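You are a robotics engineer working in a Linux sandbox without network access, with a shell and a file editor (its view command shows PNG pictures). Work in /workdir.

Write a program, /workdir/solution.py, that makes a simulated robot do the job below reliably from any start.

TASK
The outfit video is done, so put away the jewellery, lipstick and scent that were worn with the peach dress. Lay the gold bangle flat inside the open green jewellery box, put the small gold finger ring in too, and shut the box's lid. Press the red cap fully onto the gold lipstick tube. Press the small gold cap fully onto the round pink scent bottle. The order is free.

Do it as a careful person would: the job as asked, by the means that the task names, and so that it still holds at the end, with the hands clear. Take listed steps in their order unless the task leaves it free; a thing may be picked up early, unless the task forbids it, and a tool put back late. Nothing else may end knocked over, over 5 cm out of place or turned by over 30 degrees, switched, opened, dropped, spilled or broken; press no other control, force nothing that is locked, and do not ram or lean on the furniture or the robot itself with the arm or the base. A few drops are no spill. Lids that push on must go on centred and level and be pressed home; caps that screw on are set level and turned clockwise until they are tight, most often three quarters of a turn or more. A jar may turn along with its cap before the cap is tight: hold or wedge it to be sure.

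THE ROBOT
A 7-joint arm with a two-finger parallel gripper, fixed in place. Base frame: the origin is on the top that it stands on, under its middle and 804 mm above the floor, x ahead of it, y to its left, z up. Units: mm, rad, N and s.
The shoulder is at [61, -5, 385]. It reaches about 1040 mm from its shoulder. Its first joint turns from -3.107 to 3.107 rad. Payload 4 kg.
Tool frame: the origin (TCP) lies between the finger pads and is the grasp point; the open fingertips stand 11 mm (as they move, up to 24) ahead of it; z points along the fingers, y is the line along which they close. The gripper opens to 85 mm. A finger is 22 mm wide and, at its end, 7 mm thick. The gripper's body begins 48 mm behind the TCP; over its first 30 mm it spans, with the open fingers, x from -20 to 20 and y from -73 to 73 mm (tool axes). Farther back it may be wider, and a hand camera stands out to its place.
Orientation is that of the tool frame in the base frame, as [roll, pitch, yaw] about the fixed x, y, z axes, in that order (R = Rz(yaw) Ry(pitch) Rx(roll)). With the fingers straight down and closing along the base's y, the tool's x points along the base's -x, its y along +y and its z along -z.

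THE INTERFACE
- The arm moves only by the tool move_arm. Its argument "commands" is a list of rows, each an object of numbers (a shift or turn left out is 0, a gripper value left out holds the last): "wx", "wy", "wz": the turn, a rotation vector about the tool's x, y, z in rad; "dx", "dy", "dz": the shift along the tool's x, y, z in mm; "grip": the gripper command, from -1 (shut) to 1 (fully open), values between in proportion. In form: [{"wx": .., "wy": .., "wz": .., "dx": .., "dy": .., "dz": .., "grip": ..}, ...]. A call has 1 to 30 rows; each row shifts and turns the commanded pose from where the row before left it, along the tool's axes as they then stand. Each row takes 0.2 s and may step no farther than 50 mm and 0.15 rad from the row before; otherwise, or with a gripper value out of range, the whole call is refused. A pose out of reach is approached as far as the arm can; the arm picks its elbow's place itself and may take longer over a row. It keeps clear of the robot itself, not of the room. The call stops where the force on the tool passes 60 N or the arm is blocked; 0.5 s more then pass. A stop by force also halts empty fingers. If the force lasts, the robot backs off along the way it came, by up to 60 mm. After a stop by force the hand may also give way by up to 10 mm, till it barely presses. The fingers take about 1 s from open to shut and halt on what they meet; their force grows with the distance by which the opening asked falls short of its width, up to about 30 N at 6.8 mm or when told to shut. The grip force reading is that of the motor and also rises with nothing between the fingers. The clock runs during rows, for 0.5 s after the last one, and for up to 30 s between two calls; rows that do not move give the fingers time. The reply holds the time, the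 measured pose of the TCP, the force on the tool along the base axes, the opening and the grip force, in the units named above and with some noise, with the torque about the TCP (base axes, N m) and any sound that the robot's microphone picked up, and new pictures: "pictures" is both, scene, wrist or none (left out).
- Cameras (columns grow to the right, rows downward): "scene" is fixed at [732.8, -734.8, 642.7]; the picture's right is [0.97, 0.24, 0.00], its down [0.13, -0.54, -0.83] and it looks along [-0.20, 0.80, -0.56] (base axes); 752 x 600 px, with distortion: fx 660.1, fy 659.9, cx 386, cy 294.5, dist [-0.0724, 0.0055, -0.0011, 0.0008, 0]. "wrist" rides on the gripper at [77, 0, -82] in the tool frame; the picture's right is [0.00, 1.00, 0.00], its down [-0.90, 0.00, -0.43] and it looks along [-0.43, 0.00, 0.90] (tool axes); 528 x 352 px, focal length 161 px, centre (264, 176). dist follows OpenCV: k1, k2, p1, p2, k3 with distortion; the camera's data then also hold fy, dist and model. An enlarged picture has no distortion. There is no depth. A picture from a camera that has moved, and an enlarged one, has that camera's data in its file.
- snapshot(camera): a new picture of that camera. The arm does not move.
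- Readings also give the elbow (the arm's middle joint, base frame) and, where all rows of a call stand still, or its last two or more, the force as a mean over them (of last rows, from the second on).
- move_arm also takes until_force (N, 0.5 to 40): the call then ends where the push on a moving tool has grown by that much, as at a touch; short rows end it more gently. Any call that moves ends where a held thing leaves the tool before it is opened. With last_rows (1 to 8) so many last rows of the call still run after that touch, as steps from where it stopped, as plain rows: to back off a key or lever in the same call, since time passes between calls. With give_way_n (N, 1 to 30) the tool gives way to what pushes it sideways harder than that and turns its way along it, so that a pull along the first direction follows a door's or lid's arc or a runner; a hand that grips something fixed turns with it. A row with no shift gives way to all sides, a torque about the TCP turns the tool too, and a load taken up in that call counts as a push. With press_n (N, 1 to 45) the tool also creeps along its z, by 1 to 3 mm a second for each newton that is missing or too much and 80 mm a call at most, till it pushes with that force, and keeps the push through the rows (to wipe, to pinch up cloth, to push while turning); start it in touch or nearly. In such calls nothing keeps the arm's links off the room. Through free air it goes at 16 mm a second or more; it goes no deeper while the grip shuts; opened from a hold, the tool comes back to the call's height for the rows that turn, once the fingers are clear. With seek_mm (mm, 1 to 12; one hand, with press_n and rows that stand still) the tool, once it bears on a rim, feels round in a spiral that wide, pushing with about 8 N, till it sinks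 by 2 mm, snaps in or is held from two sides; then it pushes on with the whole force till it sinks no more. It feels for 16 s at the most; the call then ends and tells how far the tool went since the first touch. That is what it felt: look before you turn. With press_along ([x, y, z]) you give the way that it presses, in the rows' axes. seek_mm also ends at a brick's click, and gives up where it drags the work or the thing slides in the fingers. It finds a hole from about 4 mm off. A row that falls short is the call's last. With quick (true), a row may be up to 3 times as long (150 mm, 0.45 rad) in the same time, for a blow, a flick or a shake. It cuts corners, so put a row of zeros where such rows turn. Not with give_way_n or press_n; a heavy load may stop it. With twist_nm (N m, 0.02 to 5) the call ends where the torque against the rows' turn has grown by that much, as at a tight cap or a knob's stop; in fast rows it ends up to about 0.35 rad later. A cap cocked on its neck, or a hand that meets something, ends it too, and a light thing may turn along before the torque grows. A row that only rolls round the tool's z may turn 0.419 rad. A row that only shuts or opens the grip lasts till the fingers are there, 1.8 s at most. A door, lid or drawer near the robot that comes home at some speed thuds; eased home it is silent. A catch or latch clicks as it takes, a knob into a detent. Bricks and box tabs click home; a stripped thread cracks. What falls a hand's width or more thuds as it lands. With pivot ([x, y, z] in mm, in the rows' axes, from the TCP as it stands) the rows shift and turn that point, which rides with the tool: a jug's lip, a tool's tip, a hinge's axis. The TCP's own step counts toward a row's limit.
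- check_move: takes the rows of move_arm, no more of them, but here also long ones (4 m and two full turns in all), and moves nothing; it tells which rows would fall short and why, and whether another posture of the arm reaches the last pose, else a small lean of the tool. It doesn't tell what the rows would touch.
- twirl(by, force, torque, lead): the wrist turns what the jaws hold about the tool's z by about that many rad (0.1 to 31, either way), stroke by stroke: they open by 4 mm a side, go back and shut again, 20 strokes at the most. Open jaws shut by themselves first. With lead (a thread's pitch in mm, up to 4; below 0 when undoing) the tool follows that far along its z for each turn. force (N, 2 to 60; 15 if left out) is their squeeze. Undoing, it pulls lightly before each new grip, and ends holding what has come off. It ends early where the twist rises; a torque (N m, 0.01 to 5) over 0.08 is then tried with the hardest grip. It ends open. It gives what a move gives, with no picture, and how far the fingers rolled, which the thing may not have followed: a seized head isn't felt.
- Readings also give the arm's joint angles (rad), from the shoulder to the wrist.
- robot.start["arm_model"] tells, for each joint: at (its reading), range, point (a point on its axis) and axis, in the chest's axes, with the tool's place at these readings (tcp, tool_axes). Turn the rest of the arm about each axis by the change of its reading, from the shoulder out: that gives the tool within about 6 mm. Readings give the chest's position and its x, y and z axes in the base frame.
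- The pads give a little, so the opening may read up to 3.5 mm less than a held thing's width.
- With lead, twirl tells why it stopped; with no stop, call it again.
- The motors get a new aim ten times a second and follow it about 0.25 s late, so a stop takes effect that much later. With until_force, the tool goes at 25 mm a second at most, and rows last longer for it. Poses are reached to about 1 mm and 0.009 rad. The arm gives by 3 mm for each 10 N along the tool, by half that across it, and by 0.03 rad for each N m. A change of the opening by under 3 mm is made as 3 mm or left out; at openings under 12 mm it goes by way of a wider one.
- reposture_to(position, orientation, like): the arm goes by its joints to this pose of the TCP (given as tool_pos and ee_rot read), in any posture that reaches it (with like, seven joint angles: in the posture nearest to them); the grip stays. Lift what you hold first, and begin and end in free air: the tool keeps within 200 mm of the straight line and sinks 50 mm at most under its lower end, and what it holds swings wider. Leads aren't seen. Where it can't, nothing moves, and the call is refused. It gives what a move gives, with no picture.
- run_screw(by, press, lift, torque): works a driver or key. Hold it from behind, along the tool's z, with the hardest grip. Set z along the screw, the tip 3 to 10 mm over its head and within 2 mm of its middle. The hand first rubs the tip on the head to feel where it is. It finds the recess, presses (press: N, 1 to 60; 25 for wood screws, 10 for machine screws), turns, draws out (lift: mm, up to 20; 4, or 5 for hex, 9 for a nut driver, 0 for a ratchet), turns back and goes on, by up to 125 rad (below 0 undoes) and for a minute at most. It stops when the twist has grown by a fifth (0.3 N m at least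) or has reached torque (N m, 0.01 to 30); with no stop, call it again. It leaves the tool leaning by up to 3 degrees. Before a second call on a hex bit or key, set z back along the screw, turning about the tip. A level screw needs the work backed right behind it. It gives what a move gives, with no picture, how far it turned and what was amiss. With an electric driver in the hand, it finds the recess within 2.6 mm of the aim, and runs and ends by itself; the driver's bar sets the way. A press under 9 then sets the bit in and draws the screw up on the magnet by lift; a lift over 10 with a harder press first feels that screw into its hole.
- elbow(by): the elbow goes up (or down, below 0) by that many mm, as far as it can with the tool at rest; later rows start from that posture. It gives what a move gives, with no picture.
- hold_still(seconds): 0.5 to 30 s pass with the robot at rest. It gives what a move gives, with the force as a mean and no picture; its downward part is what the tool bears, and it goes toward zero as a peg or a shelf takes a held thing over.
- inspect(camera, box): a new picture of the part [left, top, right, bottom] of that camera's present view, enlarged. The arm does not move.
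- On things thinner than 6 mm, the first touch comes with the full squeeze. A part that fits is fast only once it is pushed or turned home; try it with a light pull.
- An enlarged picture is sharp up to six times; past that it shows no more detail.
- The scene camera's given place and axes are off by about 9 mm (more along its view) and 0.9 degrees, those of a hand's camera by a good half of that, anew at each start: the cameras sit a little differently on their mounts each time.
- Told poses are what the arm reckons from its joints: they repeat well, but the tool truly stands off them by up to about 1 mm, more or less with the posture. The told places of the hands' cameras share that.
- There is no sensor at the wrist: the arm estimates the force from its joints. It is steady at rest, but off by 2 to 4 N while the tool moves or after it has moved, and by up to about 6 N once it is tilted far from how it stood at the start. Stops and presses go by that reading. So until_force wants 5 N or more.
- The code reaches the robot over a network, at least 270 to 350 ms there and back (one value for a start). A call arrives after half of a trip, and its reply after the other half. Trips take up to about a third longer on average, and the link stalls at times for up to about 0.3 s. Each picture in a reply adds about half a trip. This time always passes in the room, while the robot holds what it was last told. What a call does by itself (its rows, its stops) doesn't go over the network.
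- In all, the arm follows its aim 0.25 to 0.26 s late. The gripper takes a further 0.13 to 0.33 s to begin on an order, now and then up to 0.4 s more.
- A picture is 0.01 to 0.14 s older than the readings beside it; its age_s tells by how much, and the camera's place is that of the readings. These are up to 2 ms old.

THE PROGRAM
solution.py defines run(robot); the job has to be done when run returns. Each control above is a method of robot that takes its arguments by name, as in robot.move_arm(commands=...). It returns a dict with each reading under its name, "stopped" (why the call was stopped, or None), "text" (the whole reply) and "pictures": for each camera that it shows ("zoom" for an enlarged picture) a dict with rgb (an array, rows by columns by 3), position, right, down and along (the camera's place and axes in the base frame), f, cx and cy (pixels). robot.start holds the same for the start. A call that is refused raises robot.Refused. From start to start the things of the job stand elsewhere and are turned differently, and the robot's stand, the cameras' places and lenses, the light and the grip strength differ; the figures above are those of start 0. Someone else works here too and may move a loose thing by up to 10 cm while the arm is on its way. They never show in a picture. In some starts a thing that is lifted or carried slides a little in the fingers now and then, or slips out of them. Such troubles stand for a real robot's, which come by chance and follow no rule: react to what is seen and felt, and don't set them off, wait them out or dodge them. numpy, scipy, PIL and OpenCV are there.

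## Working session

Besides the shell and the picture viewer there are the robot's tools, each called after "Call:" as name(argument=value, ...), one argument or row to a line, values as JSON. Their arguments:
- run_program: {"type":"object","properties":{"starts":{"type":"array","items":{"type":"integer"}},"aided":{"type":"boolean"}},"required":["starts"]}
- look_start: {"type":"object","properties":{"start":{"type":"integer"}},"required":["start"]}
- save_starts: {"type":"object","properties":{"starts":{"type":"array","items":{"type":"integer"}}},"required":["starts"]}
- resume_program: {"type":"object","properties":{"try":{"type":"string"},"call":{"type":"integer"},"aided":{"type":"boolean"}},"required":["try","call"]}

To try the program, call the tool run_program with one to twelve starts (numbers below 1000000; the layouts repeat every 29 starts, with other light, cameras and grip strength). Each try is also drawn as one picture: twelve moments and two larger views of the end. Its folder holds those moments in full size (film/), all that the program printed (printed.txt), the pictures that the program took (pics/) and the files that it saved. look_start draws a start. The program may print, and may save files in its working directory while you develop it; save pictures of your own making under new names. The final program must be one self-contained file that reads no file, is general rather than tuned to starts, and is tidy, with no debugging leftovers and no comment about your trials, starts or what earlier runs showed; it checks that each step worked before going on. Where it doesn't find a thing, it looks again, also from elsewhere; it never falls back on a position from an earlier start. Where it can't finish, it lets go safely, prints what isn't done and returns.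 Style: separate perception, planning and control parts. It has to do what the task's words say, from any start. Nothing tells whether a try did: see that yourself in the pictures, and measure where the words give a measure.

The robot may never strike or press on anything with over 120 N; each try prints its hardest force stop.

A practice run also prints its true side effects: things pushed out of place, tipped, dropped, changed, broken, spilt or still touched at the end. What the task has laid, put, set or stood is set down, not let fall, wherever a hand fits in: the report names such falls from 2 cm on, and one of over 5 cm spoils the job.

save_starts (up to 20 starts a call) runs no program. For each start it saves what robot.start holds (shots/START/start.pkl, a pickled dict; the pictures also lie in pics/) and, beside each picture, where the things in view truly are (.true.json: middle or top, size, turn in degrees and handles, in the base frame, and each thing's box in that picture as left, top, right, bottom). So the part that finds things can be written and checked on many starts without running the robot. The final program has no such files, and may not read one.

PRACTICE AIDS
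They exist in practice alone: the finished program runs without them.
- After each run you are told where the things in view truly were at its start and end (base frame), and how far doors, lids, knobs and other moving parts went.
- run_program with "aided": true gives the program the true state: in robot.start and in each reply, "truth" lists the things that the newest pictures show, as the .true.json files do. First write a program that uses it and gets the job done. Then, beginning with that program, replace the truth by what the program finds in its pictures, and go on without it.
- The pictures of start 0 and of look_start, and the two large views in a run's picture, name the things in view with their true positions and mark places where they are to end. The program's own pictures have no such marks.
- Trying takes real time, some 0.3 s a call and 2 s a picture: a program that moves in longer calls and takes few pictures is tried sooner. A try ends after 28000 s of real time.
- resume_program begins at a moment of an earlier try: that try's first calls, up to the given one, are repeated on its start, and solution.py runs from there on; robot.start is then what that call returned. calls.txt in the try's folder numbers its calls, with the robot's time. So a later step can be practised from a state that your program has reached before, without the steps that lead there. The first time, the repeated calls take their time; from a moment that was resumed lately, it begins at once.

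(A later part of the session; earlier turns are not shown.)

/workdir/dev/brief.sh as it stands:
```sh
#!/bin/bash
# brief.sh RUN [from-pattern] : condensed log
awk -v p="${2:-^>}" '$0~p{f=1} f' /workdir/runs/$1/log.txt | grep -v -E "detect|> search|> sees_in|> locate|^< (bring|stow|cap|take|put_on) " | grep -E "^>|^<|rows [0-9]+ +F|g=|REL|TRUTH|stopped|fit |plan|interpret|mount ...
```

```bash
cd /workdir && cat dev/build.sh && wc -l src/*.py && cat src/g_job.py
```

```text
#!/bin/bash
cd /workdir; cat src/[a-z]_*.py > solution.py; [ "$1" = final ] || cat dev/debug.py >> solution.py; python -m pyflakes solution.py 2>/dev/null; python -c "import ast;ast.parse(open('solution.py').read())"; wc -l solution.py
   24 src/a_head.py
  231 src/b_shapes.py
  283 src/c_vision.py
  232 src/d_cameras.py
  574 src/e_planning.py
  121 src/f_control.py
  560 src/g_job.py
 2025 total
# ======================================================================================
# The job
# ======================================================================================

ROUNDS, ATTEMPTS = 3, 4
HARMLESS_FALL = 25.0
DEPTH_SLACK = 15.0        # how far the hand camera may sit off along its view
CAP_GAP = 2.5             # the largest gap that is measured under a cap that is home
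SEARCH_PLACES = [(520, -0.1), (400, 0.7), (760, -0.3), (330, 1.4), (780, 0.4), (300, -0.2), (620, 1.0)]


class Job:
    """Knows where the things are and what the hand holds, and does the steps."""

    def __init__(self, robot):
        self.arm = Arm(robot)
        self.cameras = Cameras(robot)
        self.table = 0.0
        self.things = {}          # those that the hand camera has confirmed
        self.hints = {}           # where the scene camera suggests them
        self.clutter = {}         # round each thing
        self.fallen = {}          # how far each thing fell that has not been set down since
        self.vacated = []         # things as they lay where they were taken from
        self.failures = []        # poses of the tool at the setbacks of the present step
        self.lids = (LID_OPEN,)   # the angles at which the lid may be
        self.held = None          # the thing in the hand, in the hand camera's frame
        self.held_look = None     # the same as the pictures show it, in the tool frame

    # ---- what is known ----

    def note(self, thing):
        """Record a thing, and give it as recorded: no hoop lies lower than the table."""
        sunk = max(0, self.table - thing.points()[:, 2].min()) if thing.name in HOOPS else 0
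        self.things[thing.name] = thing.shifted(UP * sunk)
        return self.things[thing.name]

    def others(self, *names):
        return [thing for name, thing in self.things.items() if name not in names]

    def room(self, *without):
        clutter = np.vstack([np.empty((0, 2)), *self.clutter.values()])
        return Room.among(self.table, self.others(*without), clutter, self.failures)

    def room_at(self, base, name):
        """The room for putting a thing on `base`; hoops in the box are too low to be in the way."""
        return self.room(name, *(HOOPS if base == BOX else [base]))

    @property
    def grip(self):
        """The tool's pose in the frame of the held thing."""
        return (self.cameras.seat @ self.held.pose).inverse()

    def load(self, tool):
        """The held thing, with the tool at a pose."""
        return replace(self.held, pose=tool @ self.grip.inverse())

    @property
    def body(self):
        return carried_body(self.held.name, self.grip) if self.held else hand_points(round(self.arm.opening))

    @property
    def hand_screens(self):
        """What the hand and its load hide from the hand camera, in the tool frame."""
        return hand_screens(round(self.arm.opening)) + (self.load(ORIGIN).screens() if self.held else [])

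    def guesses(self, name):
        """The attitudes in which a thing is looked for."""
        if name not in self.fallen:
            return guesses_for(name, self.table, self.lids)
        known, box = self.things.get(name), self.things.get(BOX)
        is_far_from_box = box and known and outside(box, known.middle) >= 120
        return fallen_guesses(name, self.table, None if is_far_from_box else box)

    def spots(self, name):
        """The places, as (cost, pose), at which a thing may end."""
        if name in SOCKETS:
            return [(0, self.things[SOCKETS[name].base].pose.shifted(UP * SOCKETS[name].home))]
        box = self.things[BOX]
        return floor_spots(box, *(hoop for hoop in self.others(name) if hoop.name in HOOPS and lies_in(hoop, box)))

    def free_places(self):
        """The places on the table from which things have been taken, the latest last."""
        return [thing.middle for thing in self.vacated if thing.points()[:, 2].min() < self.table + 4]

    # ---- moving and looking ----

    def route(self, goal, *without):
        box = self.things.get(BOX)
        shun = box if self.held and box and box.lid > LID_SHUT else None
        return plan_route(self.arm.pose, self.arm.twist, goal, self.body, self.room(*without), shun)

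    def travel(self, goal, *without):
        """Take the hand to a pose, clear of all the things but those named."""
        _, poses = self.route(goal, *without)
        if poses is None:
            self.failures.append(goal)
            raise Setback("there is no clear way for the hand")
        self.arm.go(poses)

    def watch(self):
        """Follow, roughly, the tall things that someone has moved; gives their names."""
        if self.cameras.scene_skew is None:
            return []
        view = self.cameras.glance()
        moved = [displaced(view, self.things[name], self.others(name)) for name in TALL_THINGS if name in self.things]
        return [self.note(thing).name for thing in moved if thing]

    def views_of(self, thing, distance, shifts, **wishes):
        """Poses from which to look at a thing."""
        self.watch()
        point = thing.pose.apply(UP * (60 if thing.name == BOX else thing.height * 0.7))
        room = self.room() if thing.name == BOX else self.room(thing.name)
        return plan_views(point, distance, shifts, self.cameras.seat, self.body, room, **wishes)

    def close_up(self, thing, margin):
        points = thing.points()
        middle = (points.min(0) + points.max(0)) / 2
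        return self.cameras.close_up(self.arm.pose, middle, np.linalg.norm(points - middle, axis=1).max() + margin)

    def examine(self, name, view, allowed=within_reach):
        """Look closely at a view's candidates for a thing, and note the first that proves to be it."""
        others = self.others(name)
        for candidate in candidates(view, self.guesses(name), others, allowed):
            close = self.close_up(candidate, 15)
            if name in self.fallen:
                thing = interpret([close], candidate.middle, self.guesses(name), others)
            else:
                thing = confirm([close], candidate, others, 6, DEPTH_SLACK)
                thing = thing and close.slid(thing, candidate.middle[2])
            if thing:
                self.note(thing)
                self.clutter[name] = clutter_in(view, self.table, self.things.values(), self.arm.pose.apply(self.body))
                return close
        return None

    def look_round(self, hint, sides):
        """Look for a thing near a place, from up to so many sides."""
        def is_near(point, margin):
            return flat_distance(point, hint.middle) < 170 + margin

        tried = []
        for _ in range(sides):
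            self.travel(self.views_of(hint, 420 if hint.name == BOX else 330, [0], avoid=tried)[0])
            view = self.close_up(hint, 130)
            tried.append(view.pose.p)
            close = self.examine(hint.name, view, is_near)
            if close:
                return close
        return None

    def search(self, name):
        """A close view of a thing: where it was, where the scene camera shows it, or else anywhere on the table."""
        hints = [self.things[name]] if name in self.things else self.hints.pop(name, [])[:1]
        close = hints and self.look_round(hints[0], 3 if name in self.fallen else 2)
        if not close:
            self.things.pop(name, None)
            for hint in candidates(self.cameras.overview("scene"), self.guesses(name), [])[:2]:
                close = close or self.look_round(hint, 2)
        for distance, angle in SEARCH_PLACES:
            if not close:
                self.travel(self.views_of(Thing(RING, level(table_place(distance, angle, self.table))), 400, [0])[0])
                close = self.examine(name, self.cameras.overview("wrist"))
        if not close:
            if name in HOLDS:
                self.fallen.setdefault(name, 0.0)
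            raise Setback(f"the {name} is not to be seen")
        return close

    def locate(self, name):
        """Find a thing; if it has fallen, also tell from several sides how it lies."""
        views = [self.search(name)]
        if name in self.fallen:
            thing = self.things[name]
            for _ in range(2):
                self.travel(self.views_of(thing, 200, [0], slant=0.6, avoid=[view.pose.p for view in views])[0])
                views.append(self.close_up(thing, 20))
            self.note(interpret(views[1:], thing.middle, self.guesses(name), self.others(name)) or thing)
        return self.things[name]

    def views_from_two_sides(self, thing, like):
        """Close views of a thing from two places near the orientation `like`."""
        views = []
        for pose in self.views_of(thing, 270 if thing.name == BOX else 185, [-35, 35], like=like):
            self.travel(pose)
            views.append(self.close_up(thing, 12))
        return views

    def measure(self, name, like):
        """Place a thing exactly, with the hand near the orientation `like`."""
        thing = confirm(self.views_from_two_sides(self.things[name], like), self.things[name], self.others(name), 8, 3)
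        if not thing:
            raise Setback(f"the {name} is not where it was")
        return self.note(thing)

    def sees_in_place(self, thing, tolerance):
        screens = [self.arm.pose.apply(screen) for screen in self.hand_screens] + screens_of(self.others(thing.name))
        return is_unmoved(self.close_up(thing, 10), thing, screens, tolerance)

    def hover_over(self, thing, hover, *without):
        """Go to a pose over a thing, and make sure that the thing is still there and no other has come near."""
        self.travel(hover, *without)
        self.arm.settle(hover, 1.0)
        for name in self.watch():
            raise Setback(f"the {name} has been moved")
        if not self.sees_in_place(thing, 5 if thing.name == BOX else 2.5):
            raise Setback(f"the {thing.name} is not where it was")

    def calibrate(self):
        """Measure how the hand camera sits and how high the table is, by viewing one thing from all round."""
        plans = [(name, calibration_poses(self.things[name].middle, self.cameras.seat, self.room()))
                 for name in (RING, BANGLE, GOLD_CAP, RED_CAP) if name in self.things]
        for name, poses in sorted(plans, key=lambda plan: -len(plan[1])):
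            thing, sightings = self.things[name], []
            for pose in poses:
                self.travel(pose)
                view = self.close_up(thing, 28)
                seen = confirm([view], thing, [], 28, DEPTH_SLACK)
                if seen:
                    sightings.append((view, view.project(seen.middle)))
            if len(sightings) >= 6:
                mount, middle, misses = solve_mount(sightings, thing.middle)
                table = middle[2] - thing.height / 2
                if np.sum(misses < 1.1) >= max(6, 0.7 * len(misses)) and abs(table) < 12:
                    self.cameras.mount, self.table = mount, table
                    return
        raise Setback("the hand camera could not be calibrated")

    def get_bearings(self):
        """Find all the things, and measure how the two cameras sit."""
        scene = self.cameras.overview("scene")
        self.hints = survey(scene, self.table)
        self.arm.grip(30)
        views = {}
        for name in (*TALL_THINGS, *HOOPS, GOLD_CAP):    # last the cap, which has the outline of the ring
            try:
                views[name] = self.search(name)
            except Setback as setback:
                print(f"Looking round: {setback}.")
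        self.calibrate()
        for name, view in views.items():
            old, true_view = self.things[name], view.placed(view.pose @ self.cameras.mount)
            place = true_view.at_height(view.project(old.middle), self.table + old.height / 2)
            self.things[name] = old.shifted(place - old.middle)
        self.cameras.scene_skew = skew_of(scene, [self.things[name] for name in TALL_THINGS if name in views])

    # ---- handling ----

    def is_holding(self):
        return self.arm.opening > HOLDS[self.held.name].width - 3.8

    def check_grip(self):
        """Make sure that the thing is still held, and allow for any slide between the fingers."""
        if not self.is_holding():
            raise Setback(f"the {self.held.name} is not in the hand")
        seat, thing = self.cameras.seat, self.load(ORIGIN)
        view = self.close_up(self.load(self.arm.pose), 10)
        near, fingers = view.placed(seat), hand_screens(round(self.arm.opening))
        if self.held_look is None:
            thing = fit([near], thing, (0, 2), 3, fingers).thing
        result = fit([near], self.held_look or thing, (2, 1, 2, 0.01, 0.03, 0.01), 4, fingers)
        if self.held_look is None:
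            self.held_look = result.thing
        elif result.support > 0.5 and outline_shift(near, result.thing, self.held_look) > 0.8:
            thing = replace(thing, pose=result.thing.pose @ self.held_look.pose.inverse() @ thing.pose)
            self.held_look = result.thing
        self.held = replace(thing, pose=seat.inverse() @ thing.pose)
        return view

    def take(self, thing, visit):
        """Pick a thing up by a Visit planned for it; gives the Visit as it was made."""
        name, hold = thing.name, HOLDS[thing.name]
        self.arm.grip(hold.opening)
        measured = self.measure(name, visit.pose.R)
        visit = visit.shifted(measured.middle - thing.middle)
        self.hover_over(measured, visit.hover, name)
        # A hoop is so thin that the fingertips have to rest on what it lies on.
        touched = self.arm.feel(visit.pose.shifted(UP * -6 * (name in HOOPS)))
        if touched and self.arm.pose.p[2] > visit.pose.p[2] + 3:
            self.arm.go([visit.hover], 20)
            raise Setback(f"the fingers met something above the {name}")
        if name in SOCKETS:
            self.arm.settle(visit.pose, 1.0, 2)
        self.arm.grip(0)
        if abs(self.arm.opening - hold.width) > 3.8:
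            self.arm.grip(hold.opening)
            self.arm.go([visit.hover], 20)
            raise Setback(f"the fingers did not close on the {name}")
        camera = self.close_up(measured, 10).pose
        self.held, self.held_look = replace(measured, pose=camera.inverse() @ measured.pose), None
        self.vacated.append(self.things.pop(name))
        self.check_grip()
        self.arm.go([visit.hover], 20)
        return visit

    def set_down(self, visit):
        """From the hover, lower the held thing until it is borne; let go and draw back."""
        self.arm.settle(visit.hover, 1.0)
        self.arm.feel(visit.pose.shifted(UP * -12))
        if not self.is_holding():
            raise Setback(f"the {self.held.name} slipped out")
        self.arm.rise(1.0)
        self.let_go()
        self.arm.go([visit.hover], 20)

    def let_go(self):
        """Open the fingers; how the thing lies is unsure until it has been looked at."""
        name = self.held.name
        self.things[name], self.held, self.fallen[name] = self.load(self.arm.pose), None, 0.0
        self.arm.grip(release_opening(name))

    def put_back(self):
        """Set the held thing down where a thing was taken from, or else right below."""
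        self.check_grip()
        spots = [(0.3 * age, level([*place[:2], self.table + 1])) for age, place in enumerate(self.free_places()[::-1])]
        _, visit = plan_visit(spots, self.grip, self.body, self.room(), 30)
        if visit and self.route(visit.hover)[1]:
            self.travel(visit.hover)
        else:
            height = self.load(self.arm.pose).pose.p[2] - self.table
            visit = Visit(self.arm.pose.shifted(UP * -height), self.arm.pose)
        self.set_down(visit)

    def transfer(self, name, base):
        """The Visits that pick a thing up and put it in its place on `base`."""
        visits = plan_transfer(self.things[name], self.room(name), self.spots(name), self.room_at(base, name))
        if visits is None:
            raise Setback(f"the hand cannot take the {name} as it lies")
        return visits

    def placing(self, base):
        """The Visit that puts the held thing in its place on `base`."""
        name = self.held.name
        _, visit = plan_placing(name, self.grip, self.arm.pose.p, self.spots(name), self.room_at(base, name))
        if visit is None:
            raise Setback(f"the {name} cannot be put in its place with this grip")
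        return visit

    def approach(self, base):
        """Carry the held thing to beside its place on `base`, from where that can be seen; gives the Visit there."""
        visit, target, room = self.placing(base), self.things[base], self.room_at(base, self.held.name)

        def wish(pose):
            shown = shown_share(self.cameras.prospect(ORIGIN), self.hand_screens, pose.local(target.landmark()))
            return 3 * max(0, 0.7 - shown) + self.route(pose)[0]

        offsets = gate_offsets(visit.hover, self.body, target) if base == BOX else [45 * bearing(a) for a in SPINS[::3]]
        self.travel(plan_lookout(visit.hover, offsets, self.arm.pose, wish, self.body, room))
        return visit

    def bring(self, name, base):
        """Take a thing that has been located and hold it over its place on `base`; gives the Visit there."""
        self.locate(base)
        self.measure(base, self.transfer(name, base)[1].pose.R)
        self.take(self.things[name], self.transfer(name, base)[0])
        visit = base not in self.watch() and self.approach(base)
        if not visit or not self.sees_in_place(self.things[base], 5 if base == BOX else 2):
            self.locate(base)
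            self.measure(base, self.placing(base).pose.R)
            visit = self.approach(base)
        self.check_grip()
        self.arm.go([visit.hover], 15)
        return visit

    def draw_out(self, ring):
        """If upright fingers cannot get round the ring, draw it over the table to where they can."""
        drawing = plan_drawing(ring, self.room(RING))
        if drawing:
            visit, way = drawing
            self.arm.grip(DRAWING_OPENING)
            self.hover_over(ring, visit.hover, RING)
            self.arm.feel(visit.pose.shifted(UP * -6))
            self.arm.go([self.arm.pose.shifted(way - UP * 0.5)], 5)
            self.arm.go([self.arm.pose.shifted(visit.hover.p - visit.pose.p)], 10)
            self.things[RING] = ring.shifted(way)
            self.locate(RING)

    def stand_up(self, name):
        """Turn a fallen cap, grip by grip, until it stands on its mouth."""
        for _ in range(5):
            cap = self.locate(name)
            if cap.axis[2] > 0.7:
                del self.fallen[name]
                return
            spots = [cap.middle] * bool(cap.middle[2] < self.table + 30) + self.free_places()
            _, visits = plan_righting(cap, self.room(name), spots)
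            if visits is None:
                raise Setback(f"the hand cannot take the {name} as it lies")
            self.take(cap, visits[0])
            self.travel(visits[1].hover)
            self.set_down(visits[1])
        raise Setback(f"the {name} does not stand upright")

    def lay_again(self, hoop):
        """Lift a hoop that has fallen into the box and set it down properly, if the fingers fit round it."""
        room = self.room(hoop.name)
        visits = plan_transfer(hoop, room, [(0, hoop.pose)], room)
        if visits:
            self.set_down(self.take(hoop, visits[0]))

    def push_home(self, cap):
        """Press a cap that sits loosely on its place, from above with the shut fingers."""
        self.arm.grip(0)
        visit = plan_pushing(cap, self.room(cap.name, SOCKETS[cap.name].base))
        self.hover_over(cap, visit.hover)
        self.arm.go([visit.pose.shifted(UP * 4)], 5)
        self.arm.press(visit.pose, np.inf, visit.pose.p[2] - self.gap_under(cap))
        self.arm.go([visit.hover], 20)

    def is_stowed(self, name):
        """Whether a hoop is seen to lie in the box, near where it is thought to be."""
        box, thought = self.things[BOX], self.things.get(name)
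        if not thought:
            return False
        flat = Thing(name, level([*thought.middle[:2], box.pose.p[2] + BOX_FLOOR]))
        views = self.views_from_two_sides(flat, self.arm.pose.R)
        hoop = interpret(views, thought.middle, [flat, thought], self.others(name))
        self.things[name] = hoop or thought
        return bool(hoop) and lies_in(hoop, box)

    def gap_under(self, cap):
        """How far a cap stands above its home."""
        socket = SOCKETS[cap.name]
        return cap.pose.p[2] - self.things[socket.base].pose.p[2] - socket.home

    # ---- the steps ----

    def stow(self, name):
        """Lay the bangle or the ring in the box."""
        hoop = self.locate(name)
        if BOX not in self.things or not lies_in(hoop, self.things[BOX]):
            if name == RING:
                self.draw_out(hoop)
            self.set_down(self.bring(name, BOX))
        elif self.fallen.get(name, 0) > HARMLESS_FALL:
            self.lay_again(hoop)
        if not self.is_stowed(name):
            raise Setback(f"the {name} does not lie properly in the box")
        self.fallen[name] = 0.0

    def shut_lid(self, _):
        """Make sure that both hoops are in the box, and ease the lid down by its knob."""
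        box = self.locate(BOX)
        for name in HOOPS:
            if box.lid > LID_SHUT and not self.is_stowed(name):
                self.stow(name)
                box = self.locate(BOX)
        if box.lid > LID_SHUT:
            self.arm.grip(KNOB_WIDTH + 16)
            box = self.measure(BOX, plan_closing(box, self.room(BOX, *HOOPS))[0].R)
            above, first, *arc = plan_closing(box, self.room(BOX, *HOOPS))
            self.hover_over(box, above)
            self.lids = (LID_OPEN, 0.0)
            if self.arm.feel(first):
                raise Setback("the fingers met the lid")
            self.arm.settle(first, 1.0, 2)
            self.arm.grip(0)
            if abs(self.arm.opening - KNOB_WIDTH) > 4.5:
                self.arm.grip(KNOB_WIDTH + 16)
                raise Setback("the fingers did not close on the knob")
            self.arm.follow(arc[:-1], 5)
            self.arm.feel(arc[-1].shifted(UP * -6), 1.0)
            self.things[BOX], short = replace(box, lid=0.0), self.arm.pose.p[2] - arc[-1].p[2]
            self.arm.grip(KNOB_WIDTH + 16)
            self.arm.rise(50)
            if short > 6:
                raise Setback("the lid did not come right down")
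        if self.measure(BOX, self.arm.pose.R).lid > LID_SHUT:
            raise Setback("the lid is not shut")

    def put_on(self, name):
        """Take a cap, guide it onto its place and press; tells whether it snapped."""
        socket = SOCKETS[name]
        if name in self.fallen:
            self.stand_up(name)
        else:
            self.locate(name)
        visit = self.bring(name, socket.base)
        mouth = self.check_grip().pose.apply(self.held.pose.p)
        home = self.arm.pose.shifted(self.things[socket.base].pose.apply(UP * socket.home) - mouth)
        rim = home.p[2] + socket.rim - socket.home
        for offset in [(0, 0), (0.7, 0), (-0.7, 0), (0, 0.7), (0, -0.7), (1.5, 0), (-1.5, 0)]:
            line = home.shifted(turn(UP * heading_of(home.R)) @ [*offset, 0])
            self.arm.settle(line.shifted(UP * (rim + 4 - line.p[2])), 0.35)
            outcome = self.arm.press(line, rim, home.p[2])
            if not self.is_holding():
                raise Setback(f"the {name} slipped out")
            if outcome != "rim":
                self.let_go()
                self.arm.rise(45)
                return outcome == "home"
            self.arm.rise(8)
        self.arm.go([visit.hover], 20)
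        raise Setback(f"the {name} catches on the rim")

    def seated(self, name):
        """The cap, measured, if it sits on the thing that it belongs to; else None."""
        socket = SOCKETS[name]
        cap, base = self.things.get(name), self.things.get(socket.base)
        if not cap or not base or flat_distance(cap.middle, base.middle) > 15:
            return None
        views = self.views_from_two_sides(cap, attitude(heading_of(self.arm.pose.R), 0.5))
        guesses = [Thing(name, base.pose.shifted(UP * height)) for height in np.arange(socket.home, socket.rim + 12, 4)]
        best = max((fit(views, guess, (1, 1, 3), 2.5) for guess in guesses), key=lambda result: result.support)
        if best.support < 0.55:
            return None
        self.things[name] = best.thing
        return best.thing

    def cap(self, name):
        """Press a cap fully onto the thing that it belongs to."""
        snapped = False
        cap = self.seated(name)
        if not cap:
            snapped = self.put_on(name)
            cap = self.seated(name)
        if cap and (not snapped or self.gap_under(cap) > CAP_GAP):
            self.push_home(cap)
            cap = self.seated(name)
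        if not cap or self.gap_under(cap) > CAP_GAP:
            raise Setback(f"the {name} is not on")

    def withdraw(self):
        """Note a thing that has slipped out, put back one that is still held, and get the hand clear."""
        if self.held and not self.is_holding():
            name, place = self.held.name, self.load(self.arm.pose).pose.p
            self.things[name], self.held = Thing(name, level([*place[:2], self.table])), None
            self.fallen[name] = place[2] - self.table
        if self.held:
            self.put_back()
        self.arm.rise(max(0, self.table + CLUTTER_HEIGHT - self.arm.pose.apply(self.body)[:, 2].min()))
        self.arm.unwind()

    def attempt(self, step, *arguments):
        """Do a step, retrying after setbacks; tells whether it got done."""
        self.failures = []
        for _ in range(ATTEMPTS):
            try:
                self.withdraw()
                step(*arguments)
                return True
            except Exception as trouble:    # whatever it is, the hand must not be left holding or touching anything
                print(f"Setback: {trouble}.")
                self.failures.append(self.arm.pose)
        return False


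def run(robot):
    """Do each step that is due, come back to those that failed, and tell what is left undone."""
    job = Job(robot)
    job.attempt(job.get_bearings)
    left = {BANGLE: (job.stow, "the bangle is not in the box"), RING: (job.stow, "the ring is not in the box"),
            BOX: (job.shut_lid, "the lid is not shut"),
            RED_CAP: (job.cap, "the lipstick is not capped"), GOLD_CAP: (job.cap, "the scent is not capped")}
    for _ in range(ROUNDS):
        for name, (step, _) in list(left.items()):
            is_due = name != BOX or left.keys().isdisjoint(HOOPS)
            if is_due and job.attempt(step, name):
                del left[name]
    undone = [what for _, what in left.values()] + ["the hand is not clear"] * (not job.attempt(job.withdraw))
    print("Not done: " + "; ".join(undone) + "." if undone else "All done.")
```

```bash
cd /workdir && dev/brief.sh 028_start124 "cap red cap" | cut -c1-200 | tail -n +90 | grep -vE "INHAND|plan plan_" | head -110; ls -d tries/* 2>/dev/null | tail -3; ls | head -30
```

```text
 #381 fit lipstick 2 sup 0.88 [957.9 91.43 0.1 ] moved [-0.31 -0.16 0.69] ERR [ 1.9 0.43 -1.1 ] tilt 0
> take #381
 #382 t 699.1 rows 1 g=-0.18 [867.5, 51.1, 134.3] [-3.142, -0.522, 0.101] f [-0.6, -0.6, -0.1] w 35.1 
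> measure red cap #382
 #388 fit red cap 2 sup 0.84 [479.53 47.75 0.3 ] moved [ 0.31 -0.2 0.21] ERR [ 1.53 -0.25 -0.1 ] tilt 0
 #391 fit red cap 1 sup 0.95 [479.64 47.91 0.45] moved [0.11 0.16 0.15] ERR [ 1.64 -0.09 0.05] tilt 0
 #392 t 717.6 rows 11 F [484.4, 40.5, 38.8] [3.138, -0.7, 2.101] f [0.3, 2.8, -0.2] w 35.1 
 #393 t 719.2 rows 1 g=-1.00 [484.3, 40.4, 38.8] [3.138, -0.7, 2.092] f [0.6, 2.6, 0.0] w 19.2 
 #396 REL red cap [-4.57 0.34 20.5 ] believed [-6.14 -0.11 19.87] tilt 0 
 #400 fit lipstick 1 sup 0.94 [957.89 91.64 0.35] moved [-0. 0.21 0.24] ERR [ 1.89 0.64 -0.85] tilt 0
 #402 REL red cap [-6.49 -0.02 20.27] believed [-6.14 -0.11 19.87] tilt 0 SLID
> press #408
< press rim
> press #417
< press rim
> press #425
< press rim
> press #437
< press rim
> press #447
< press rim
> press #460
< press rim
 #471 TRUTH red lipstick [955.0, 91.0, 32.0] (#470) -> [957.0, 91.0, 32.0] tilt 0
> press #475
< press rim
> withdraw #486
> put_back #486
> set_down #489
 #491 t 833.5 rows 9 F [483.1, 41.0, 38.8] [3.133, -0.696, 2.096] f [1.4, 1.5, 1.6] w 19.2 stopped in row 8: the force on the tool changed by as much as was asked
 #493 t 835.9 rows 1 g=-0.36 [483.7, 40.2, 39.8] [3.141, -0.696, 2.089] f [0.7, 1.6, -0.4] w 27.3 
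> cap gold cap #497
> seated gold cap #497
> put_on gold cap #497
 #501 fit gold cap 1 sup 1.00 [290.64 -79.94 -1.27] moved [-0.25 0.26 -0.68] ERR [ 0.64 0.06 -2.02] tilt 0
> bring gold cap scent bottle #501
 #505 fit scent bottle 1 sup 0.98 [305.96 82.17 1.87] moved [1.14 0.2 2.46] ERR [1.96 0.17 0.07] tilt 0
> measure scent bottle #505
 #510 fit scent bottle 2 sup 0.80 [305.37 82.14 1.25] moved [ 0.97 -0.17 1.84] ERR [ 1.37 0.14 -0.55] tilt 0
> take #510
 #511 t 865.1 rows 1 g=-0.13 [314.4, 52.7, 151.6] [3.139, 0.346, 0.522] f [-1.7, 2.0, -0.8] w 37.2 
> measure gold cap #511
 #516 fit gold cap 2 sup 1.00 [291.77 -79.97 0.41] moved [ 0.44 -0.01 1. ] ERR [ 1.77 0.03 -0.34] tilt 0
 #520 fit gold cap 1 sup 1.00 [292.1 -79.81 0.77] moved [0.33 0.16 0.36] ERR [2.1 0.19 0.02] tilt 0
 #521 t 877.3 rows 8 F [297.9, -77.8, 32.3] [-3.133, 0.347, 0.267] f [-1.7, -0.2, 0.7] w 37.2 
 #522 t 878.9 rows 1 g=-1.00 [297.9, -77.9, 31.8] [-3.134, 0.353, 0.267] f [-1.6, -0.7, 0.3] w 21.3 
 #525 REL gold cap [-0.97 -0.64 22.5 ] believed [-0.52 0.63 21.96] tilt 1 
 #528 fit scent bottle 1 sup 0.76 [304.88 82.28 1.08] moved [-0.49 0.14 -0.17] ERR [ 0.88 0.28 -0.72] tilt 0
> press #533
 #544 t 900.3 rows 1 [311.4, 86.0, 86.9] [-3.138, 0.351, 0.531] f [-1.4, -0.2, 9.3] w 21.3 snap 
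< press home
 #547 t 904.1 rows 1 g=-0.32 [311.1, 85.8, 86.9] [-3.138, 0.344, 0.531] f [-0.8, -0.1, 0.4] w 29.1 
> seated gold cap #548
 #553 fit gold cap 2 sup 1.00 [305.47 82.2 55.41] moved [ 0.1 0.07 -1.84] ERR [ 1.47 0.2 -1.34] tilt 0
 #553 fit gold cap 2 sup 1.00 [305.47 82.2 55.42] moved [ 0.11 0.07 -5.83] ERR [ 1.47 0.2 -1.33] tilt 0
 #553 fit gold cap 2 sup 1.00 [305.48 82.2 55.43] moved [ 0.11 0.07 -9.82] ERR [ 1.48 0.2 -1.32] tilt 0
 #553 fit gold cap 2 sup 1.00 [305.47 82.21 55.45] moved [ 0.1 0.07 -13.79] ERR [ 1.47 0.21 -1.3 ] tilt 0
 #553 fit gold cap 2 sup 0.22 [305.41 82.23 66.69] moved [ 0.04 0.1 -6.55] ERR [1.41 0.23 9.94] tilt 0
 #553 fit gold cap 2 sup 0.20 [305.38 82.23 74.05] moved [ 0.02 0.1 -3.19] ERR [ 1.38 0.23 17.3 ] tilt 0
> withdraw #553
> cap red cap #553
> seated red cap #553
> put_on red cap #553
> stand_up red cap #553
 #557 interpret (array([479.58, 48.77, 18.91]), 'axis', array([0., 0., 1.]), 'ERR [ 1.58 -0.23 -1.09] tilt 0')
 #563 interpret (array([479.97, 48.92, 19.7 ]), 'axis', array([0., 0., 1.]), 'ERR [ 1.97 -0.08 -0.3 ] tilt 0')
> bring red cap lipstick #563
 #567 fit lipstick 1 sup 0.92 [959.46 91.33 -1.54] moved [ 0.42 -0.04 -0.94] ERR [ 2.46 0.33 -2.74] tilt 0
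> measure lipstick #567
 #572 fit lipstick 2 sup 0.89 [958.96 91.46 -0.18] moved [-0.17 -0.13 0.41] ERR [ 1.96 0.46 -1.38] tilt 0
> take #572
 #573 t 941.7 rows 1 g=-0.18 [867.8, 51.8, 133.9] [3.138, -0.524, 0.102] f [2.0, -0.7, 0.1] w 35.1 
> measure red cap #573
 #579 fit red cap 2 sup 0.73 [479.08 49.08 0.58] moved [0.02 0.01 0.48] ERR [1.08 0.08 0.18] tilt 0
 #582 fit red cap 1 sup 0.96 [478.85 49.05 0.75] moved [-0.23 -0.03 0.17] ERR [0.85 0.05 0.35] tilt 0
 #583 t 960.3 rows 11 F [485.7, 55.8, 40.0] [3.136, -0.693, -2.351] f [-2.5, 0.0, 0.7] w 35.1 
 #584 t 961.9 rows 1 g=-1.00 [485.6, 55.7, 39.8] [3.138, -0.697, -2.351] f [-2.0, -0.2, -0.1] w 19.2 
 #587 REL red cap [-5.36 -0.52 22.22] believed [-5.59 0.89 21.4 ] tilt 0 
 #589 REL red cap [-149.07 -5.37 8.04] believed [-5.59 0.89 21.4 ] tilt 35 SLID
 #589 t 971.2 rows 30 [525.3, 57.9, 125.2] [3.138, -0.7, -2.135] f [-4.3, -0.8, -0.2] w 0.0 stopped in row 5: the held thing left the tool
> withdraw #589
 #590 TRUTH red lipstick cap [588.0, 147.0, 23.0] (#589) -> [495.0, 184.0, 10.0] tilt 90
 #591 TRUTH red lipstick cap [495.0, 184.0, 10.0] (#590) -> [492.0, 185.0, 10.0] tilt 90
> cap red cap #591
> seated red cap #591
> put_on red cap #591
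> stand_up red cap #591
 #595 interpret (array([493.26, 185.74, 8.79]), 'axis', array([-0.34, -0.94, -0. ]), 'ERR [ 1.26 0.74 -1.21] tilt 90')
 #601 interpret (array([493.22, 185.68, 9.39]), 'axis', array([0.34, 0.94, 0. ]), 'ERR [ 1.22 0.68 -0.61] tilt 90')
> take #601
 #602 t 998.3 rows 1 g=-0.18 [503.5, 159.2, 125.6] [-3.141, 0.522, -1.171] f [0.8, 2.5, -1.2] w 34.8 
> measure red cap #602
 #607 fit red cap 2 sup 0.99 [487.08 167.97 9.53] moved [0.44 0.53 0.14] rot [-0. 0. 0.15] ERR [ 1.75 1.4 -0.47] tilt 90
 #610 fit red cap 1 sup 0.99 [486.78 168.02 9.59] moved [-0.3 0.05 0.06] ERR [ 1.45 1.45 -0.41] tilt 90
 #611 t 1013.1 rows 8 F [493.7, 186.2, 28.0] [3.138, -0.003, 1.218] f [0.3, 0.2, 1.0] w 34.8 
 #612 t 1014.7 rows 1 g=-1.00 [493.7, 186.0, 28.3] [3.138, -0.003, 1.218] f [0.3, 0.2, 0.8] w 18.7 
 #615 REL red cap [-1.55 0.04 17.2 ] believed [-1.2 0.42 18.62] tilt 91 
 #616 REL red cap [-1.08 0.93 14.6 ] believed [-1.2 0.42 18.62] tilt 91 SLID
> set_down #616
 #617 t 1024.4 rows 10 F [471.7, 60.9, 25.3] [-3.14, 0.005, -0.52] f [-0.1, 0.5, 1.7] w 18.7 stopped in row 10: the force on the tool changed by as much as was asked
 #619 TRUTH red lipstick cap [470.0, 61.0, 11.0] (#618) -> [472.0, 64.0, 10.0] tilt 90
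 #619 t 1026.8 rows 1 g=-0.36 [471.8, 60.8, 26.3] [-3.138, 0.005, -0.52] f [0.3, 0.4, 0.5] w 26.8 
 #624 interpret (array([473.17, 63.55, 8.92]), 'axis', array([ 0.87, -0.5 , 0. ]), 'ERR [ 1.17 -0.45 -1.08] tilt 90')
 #630 interpret (array([472.78, 64.03, 9.06]), 'axis', array([ 0.87, -0.5 , 0. ]), 'ERR [ 0.78 0.03 -0.94] tilt 90')
> take #630
 #631 t 1044.0 rows 1 g=-0.18 [484.6, 60.7, 128.0] [3.141, 0.345, -0.902] f [1.5, 1.6, -0.9] w 34.8 
> measure red cap #631
 #636 fit red cap 2 sup 0.99 [455.61 73.98 9.28] moved [0.15 0.13 0.22] rot [ 0. -0. -0.03] ERR [ 0.57 0.16 -0.72] tilt 90
 #639 fit red cap 1 sup 0.99 [455.44 74.08 9.19] moved [-0.17 0.1 -0.09] ERR [ 0.4 0.26 -0.81] tilt 90
 #640 t 1055.0 rows 7 F [482.3, 59.5, 27.2] [3.136, 0.574, -0.534] f [0.9, 1.0, 0.8] w 34.8 
dev
pics
runs
shots
solution.py
src
start0
```

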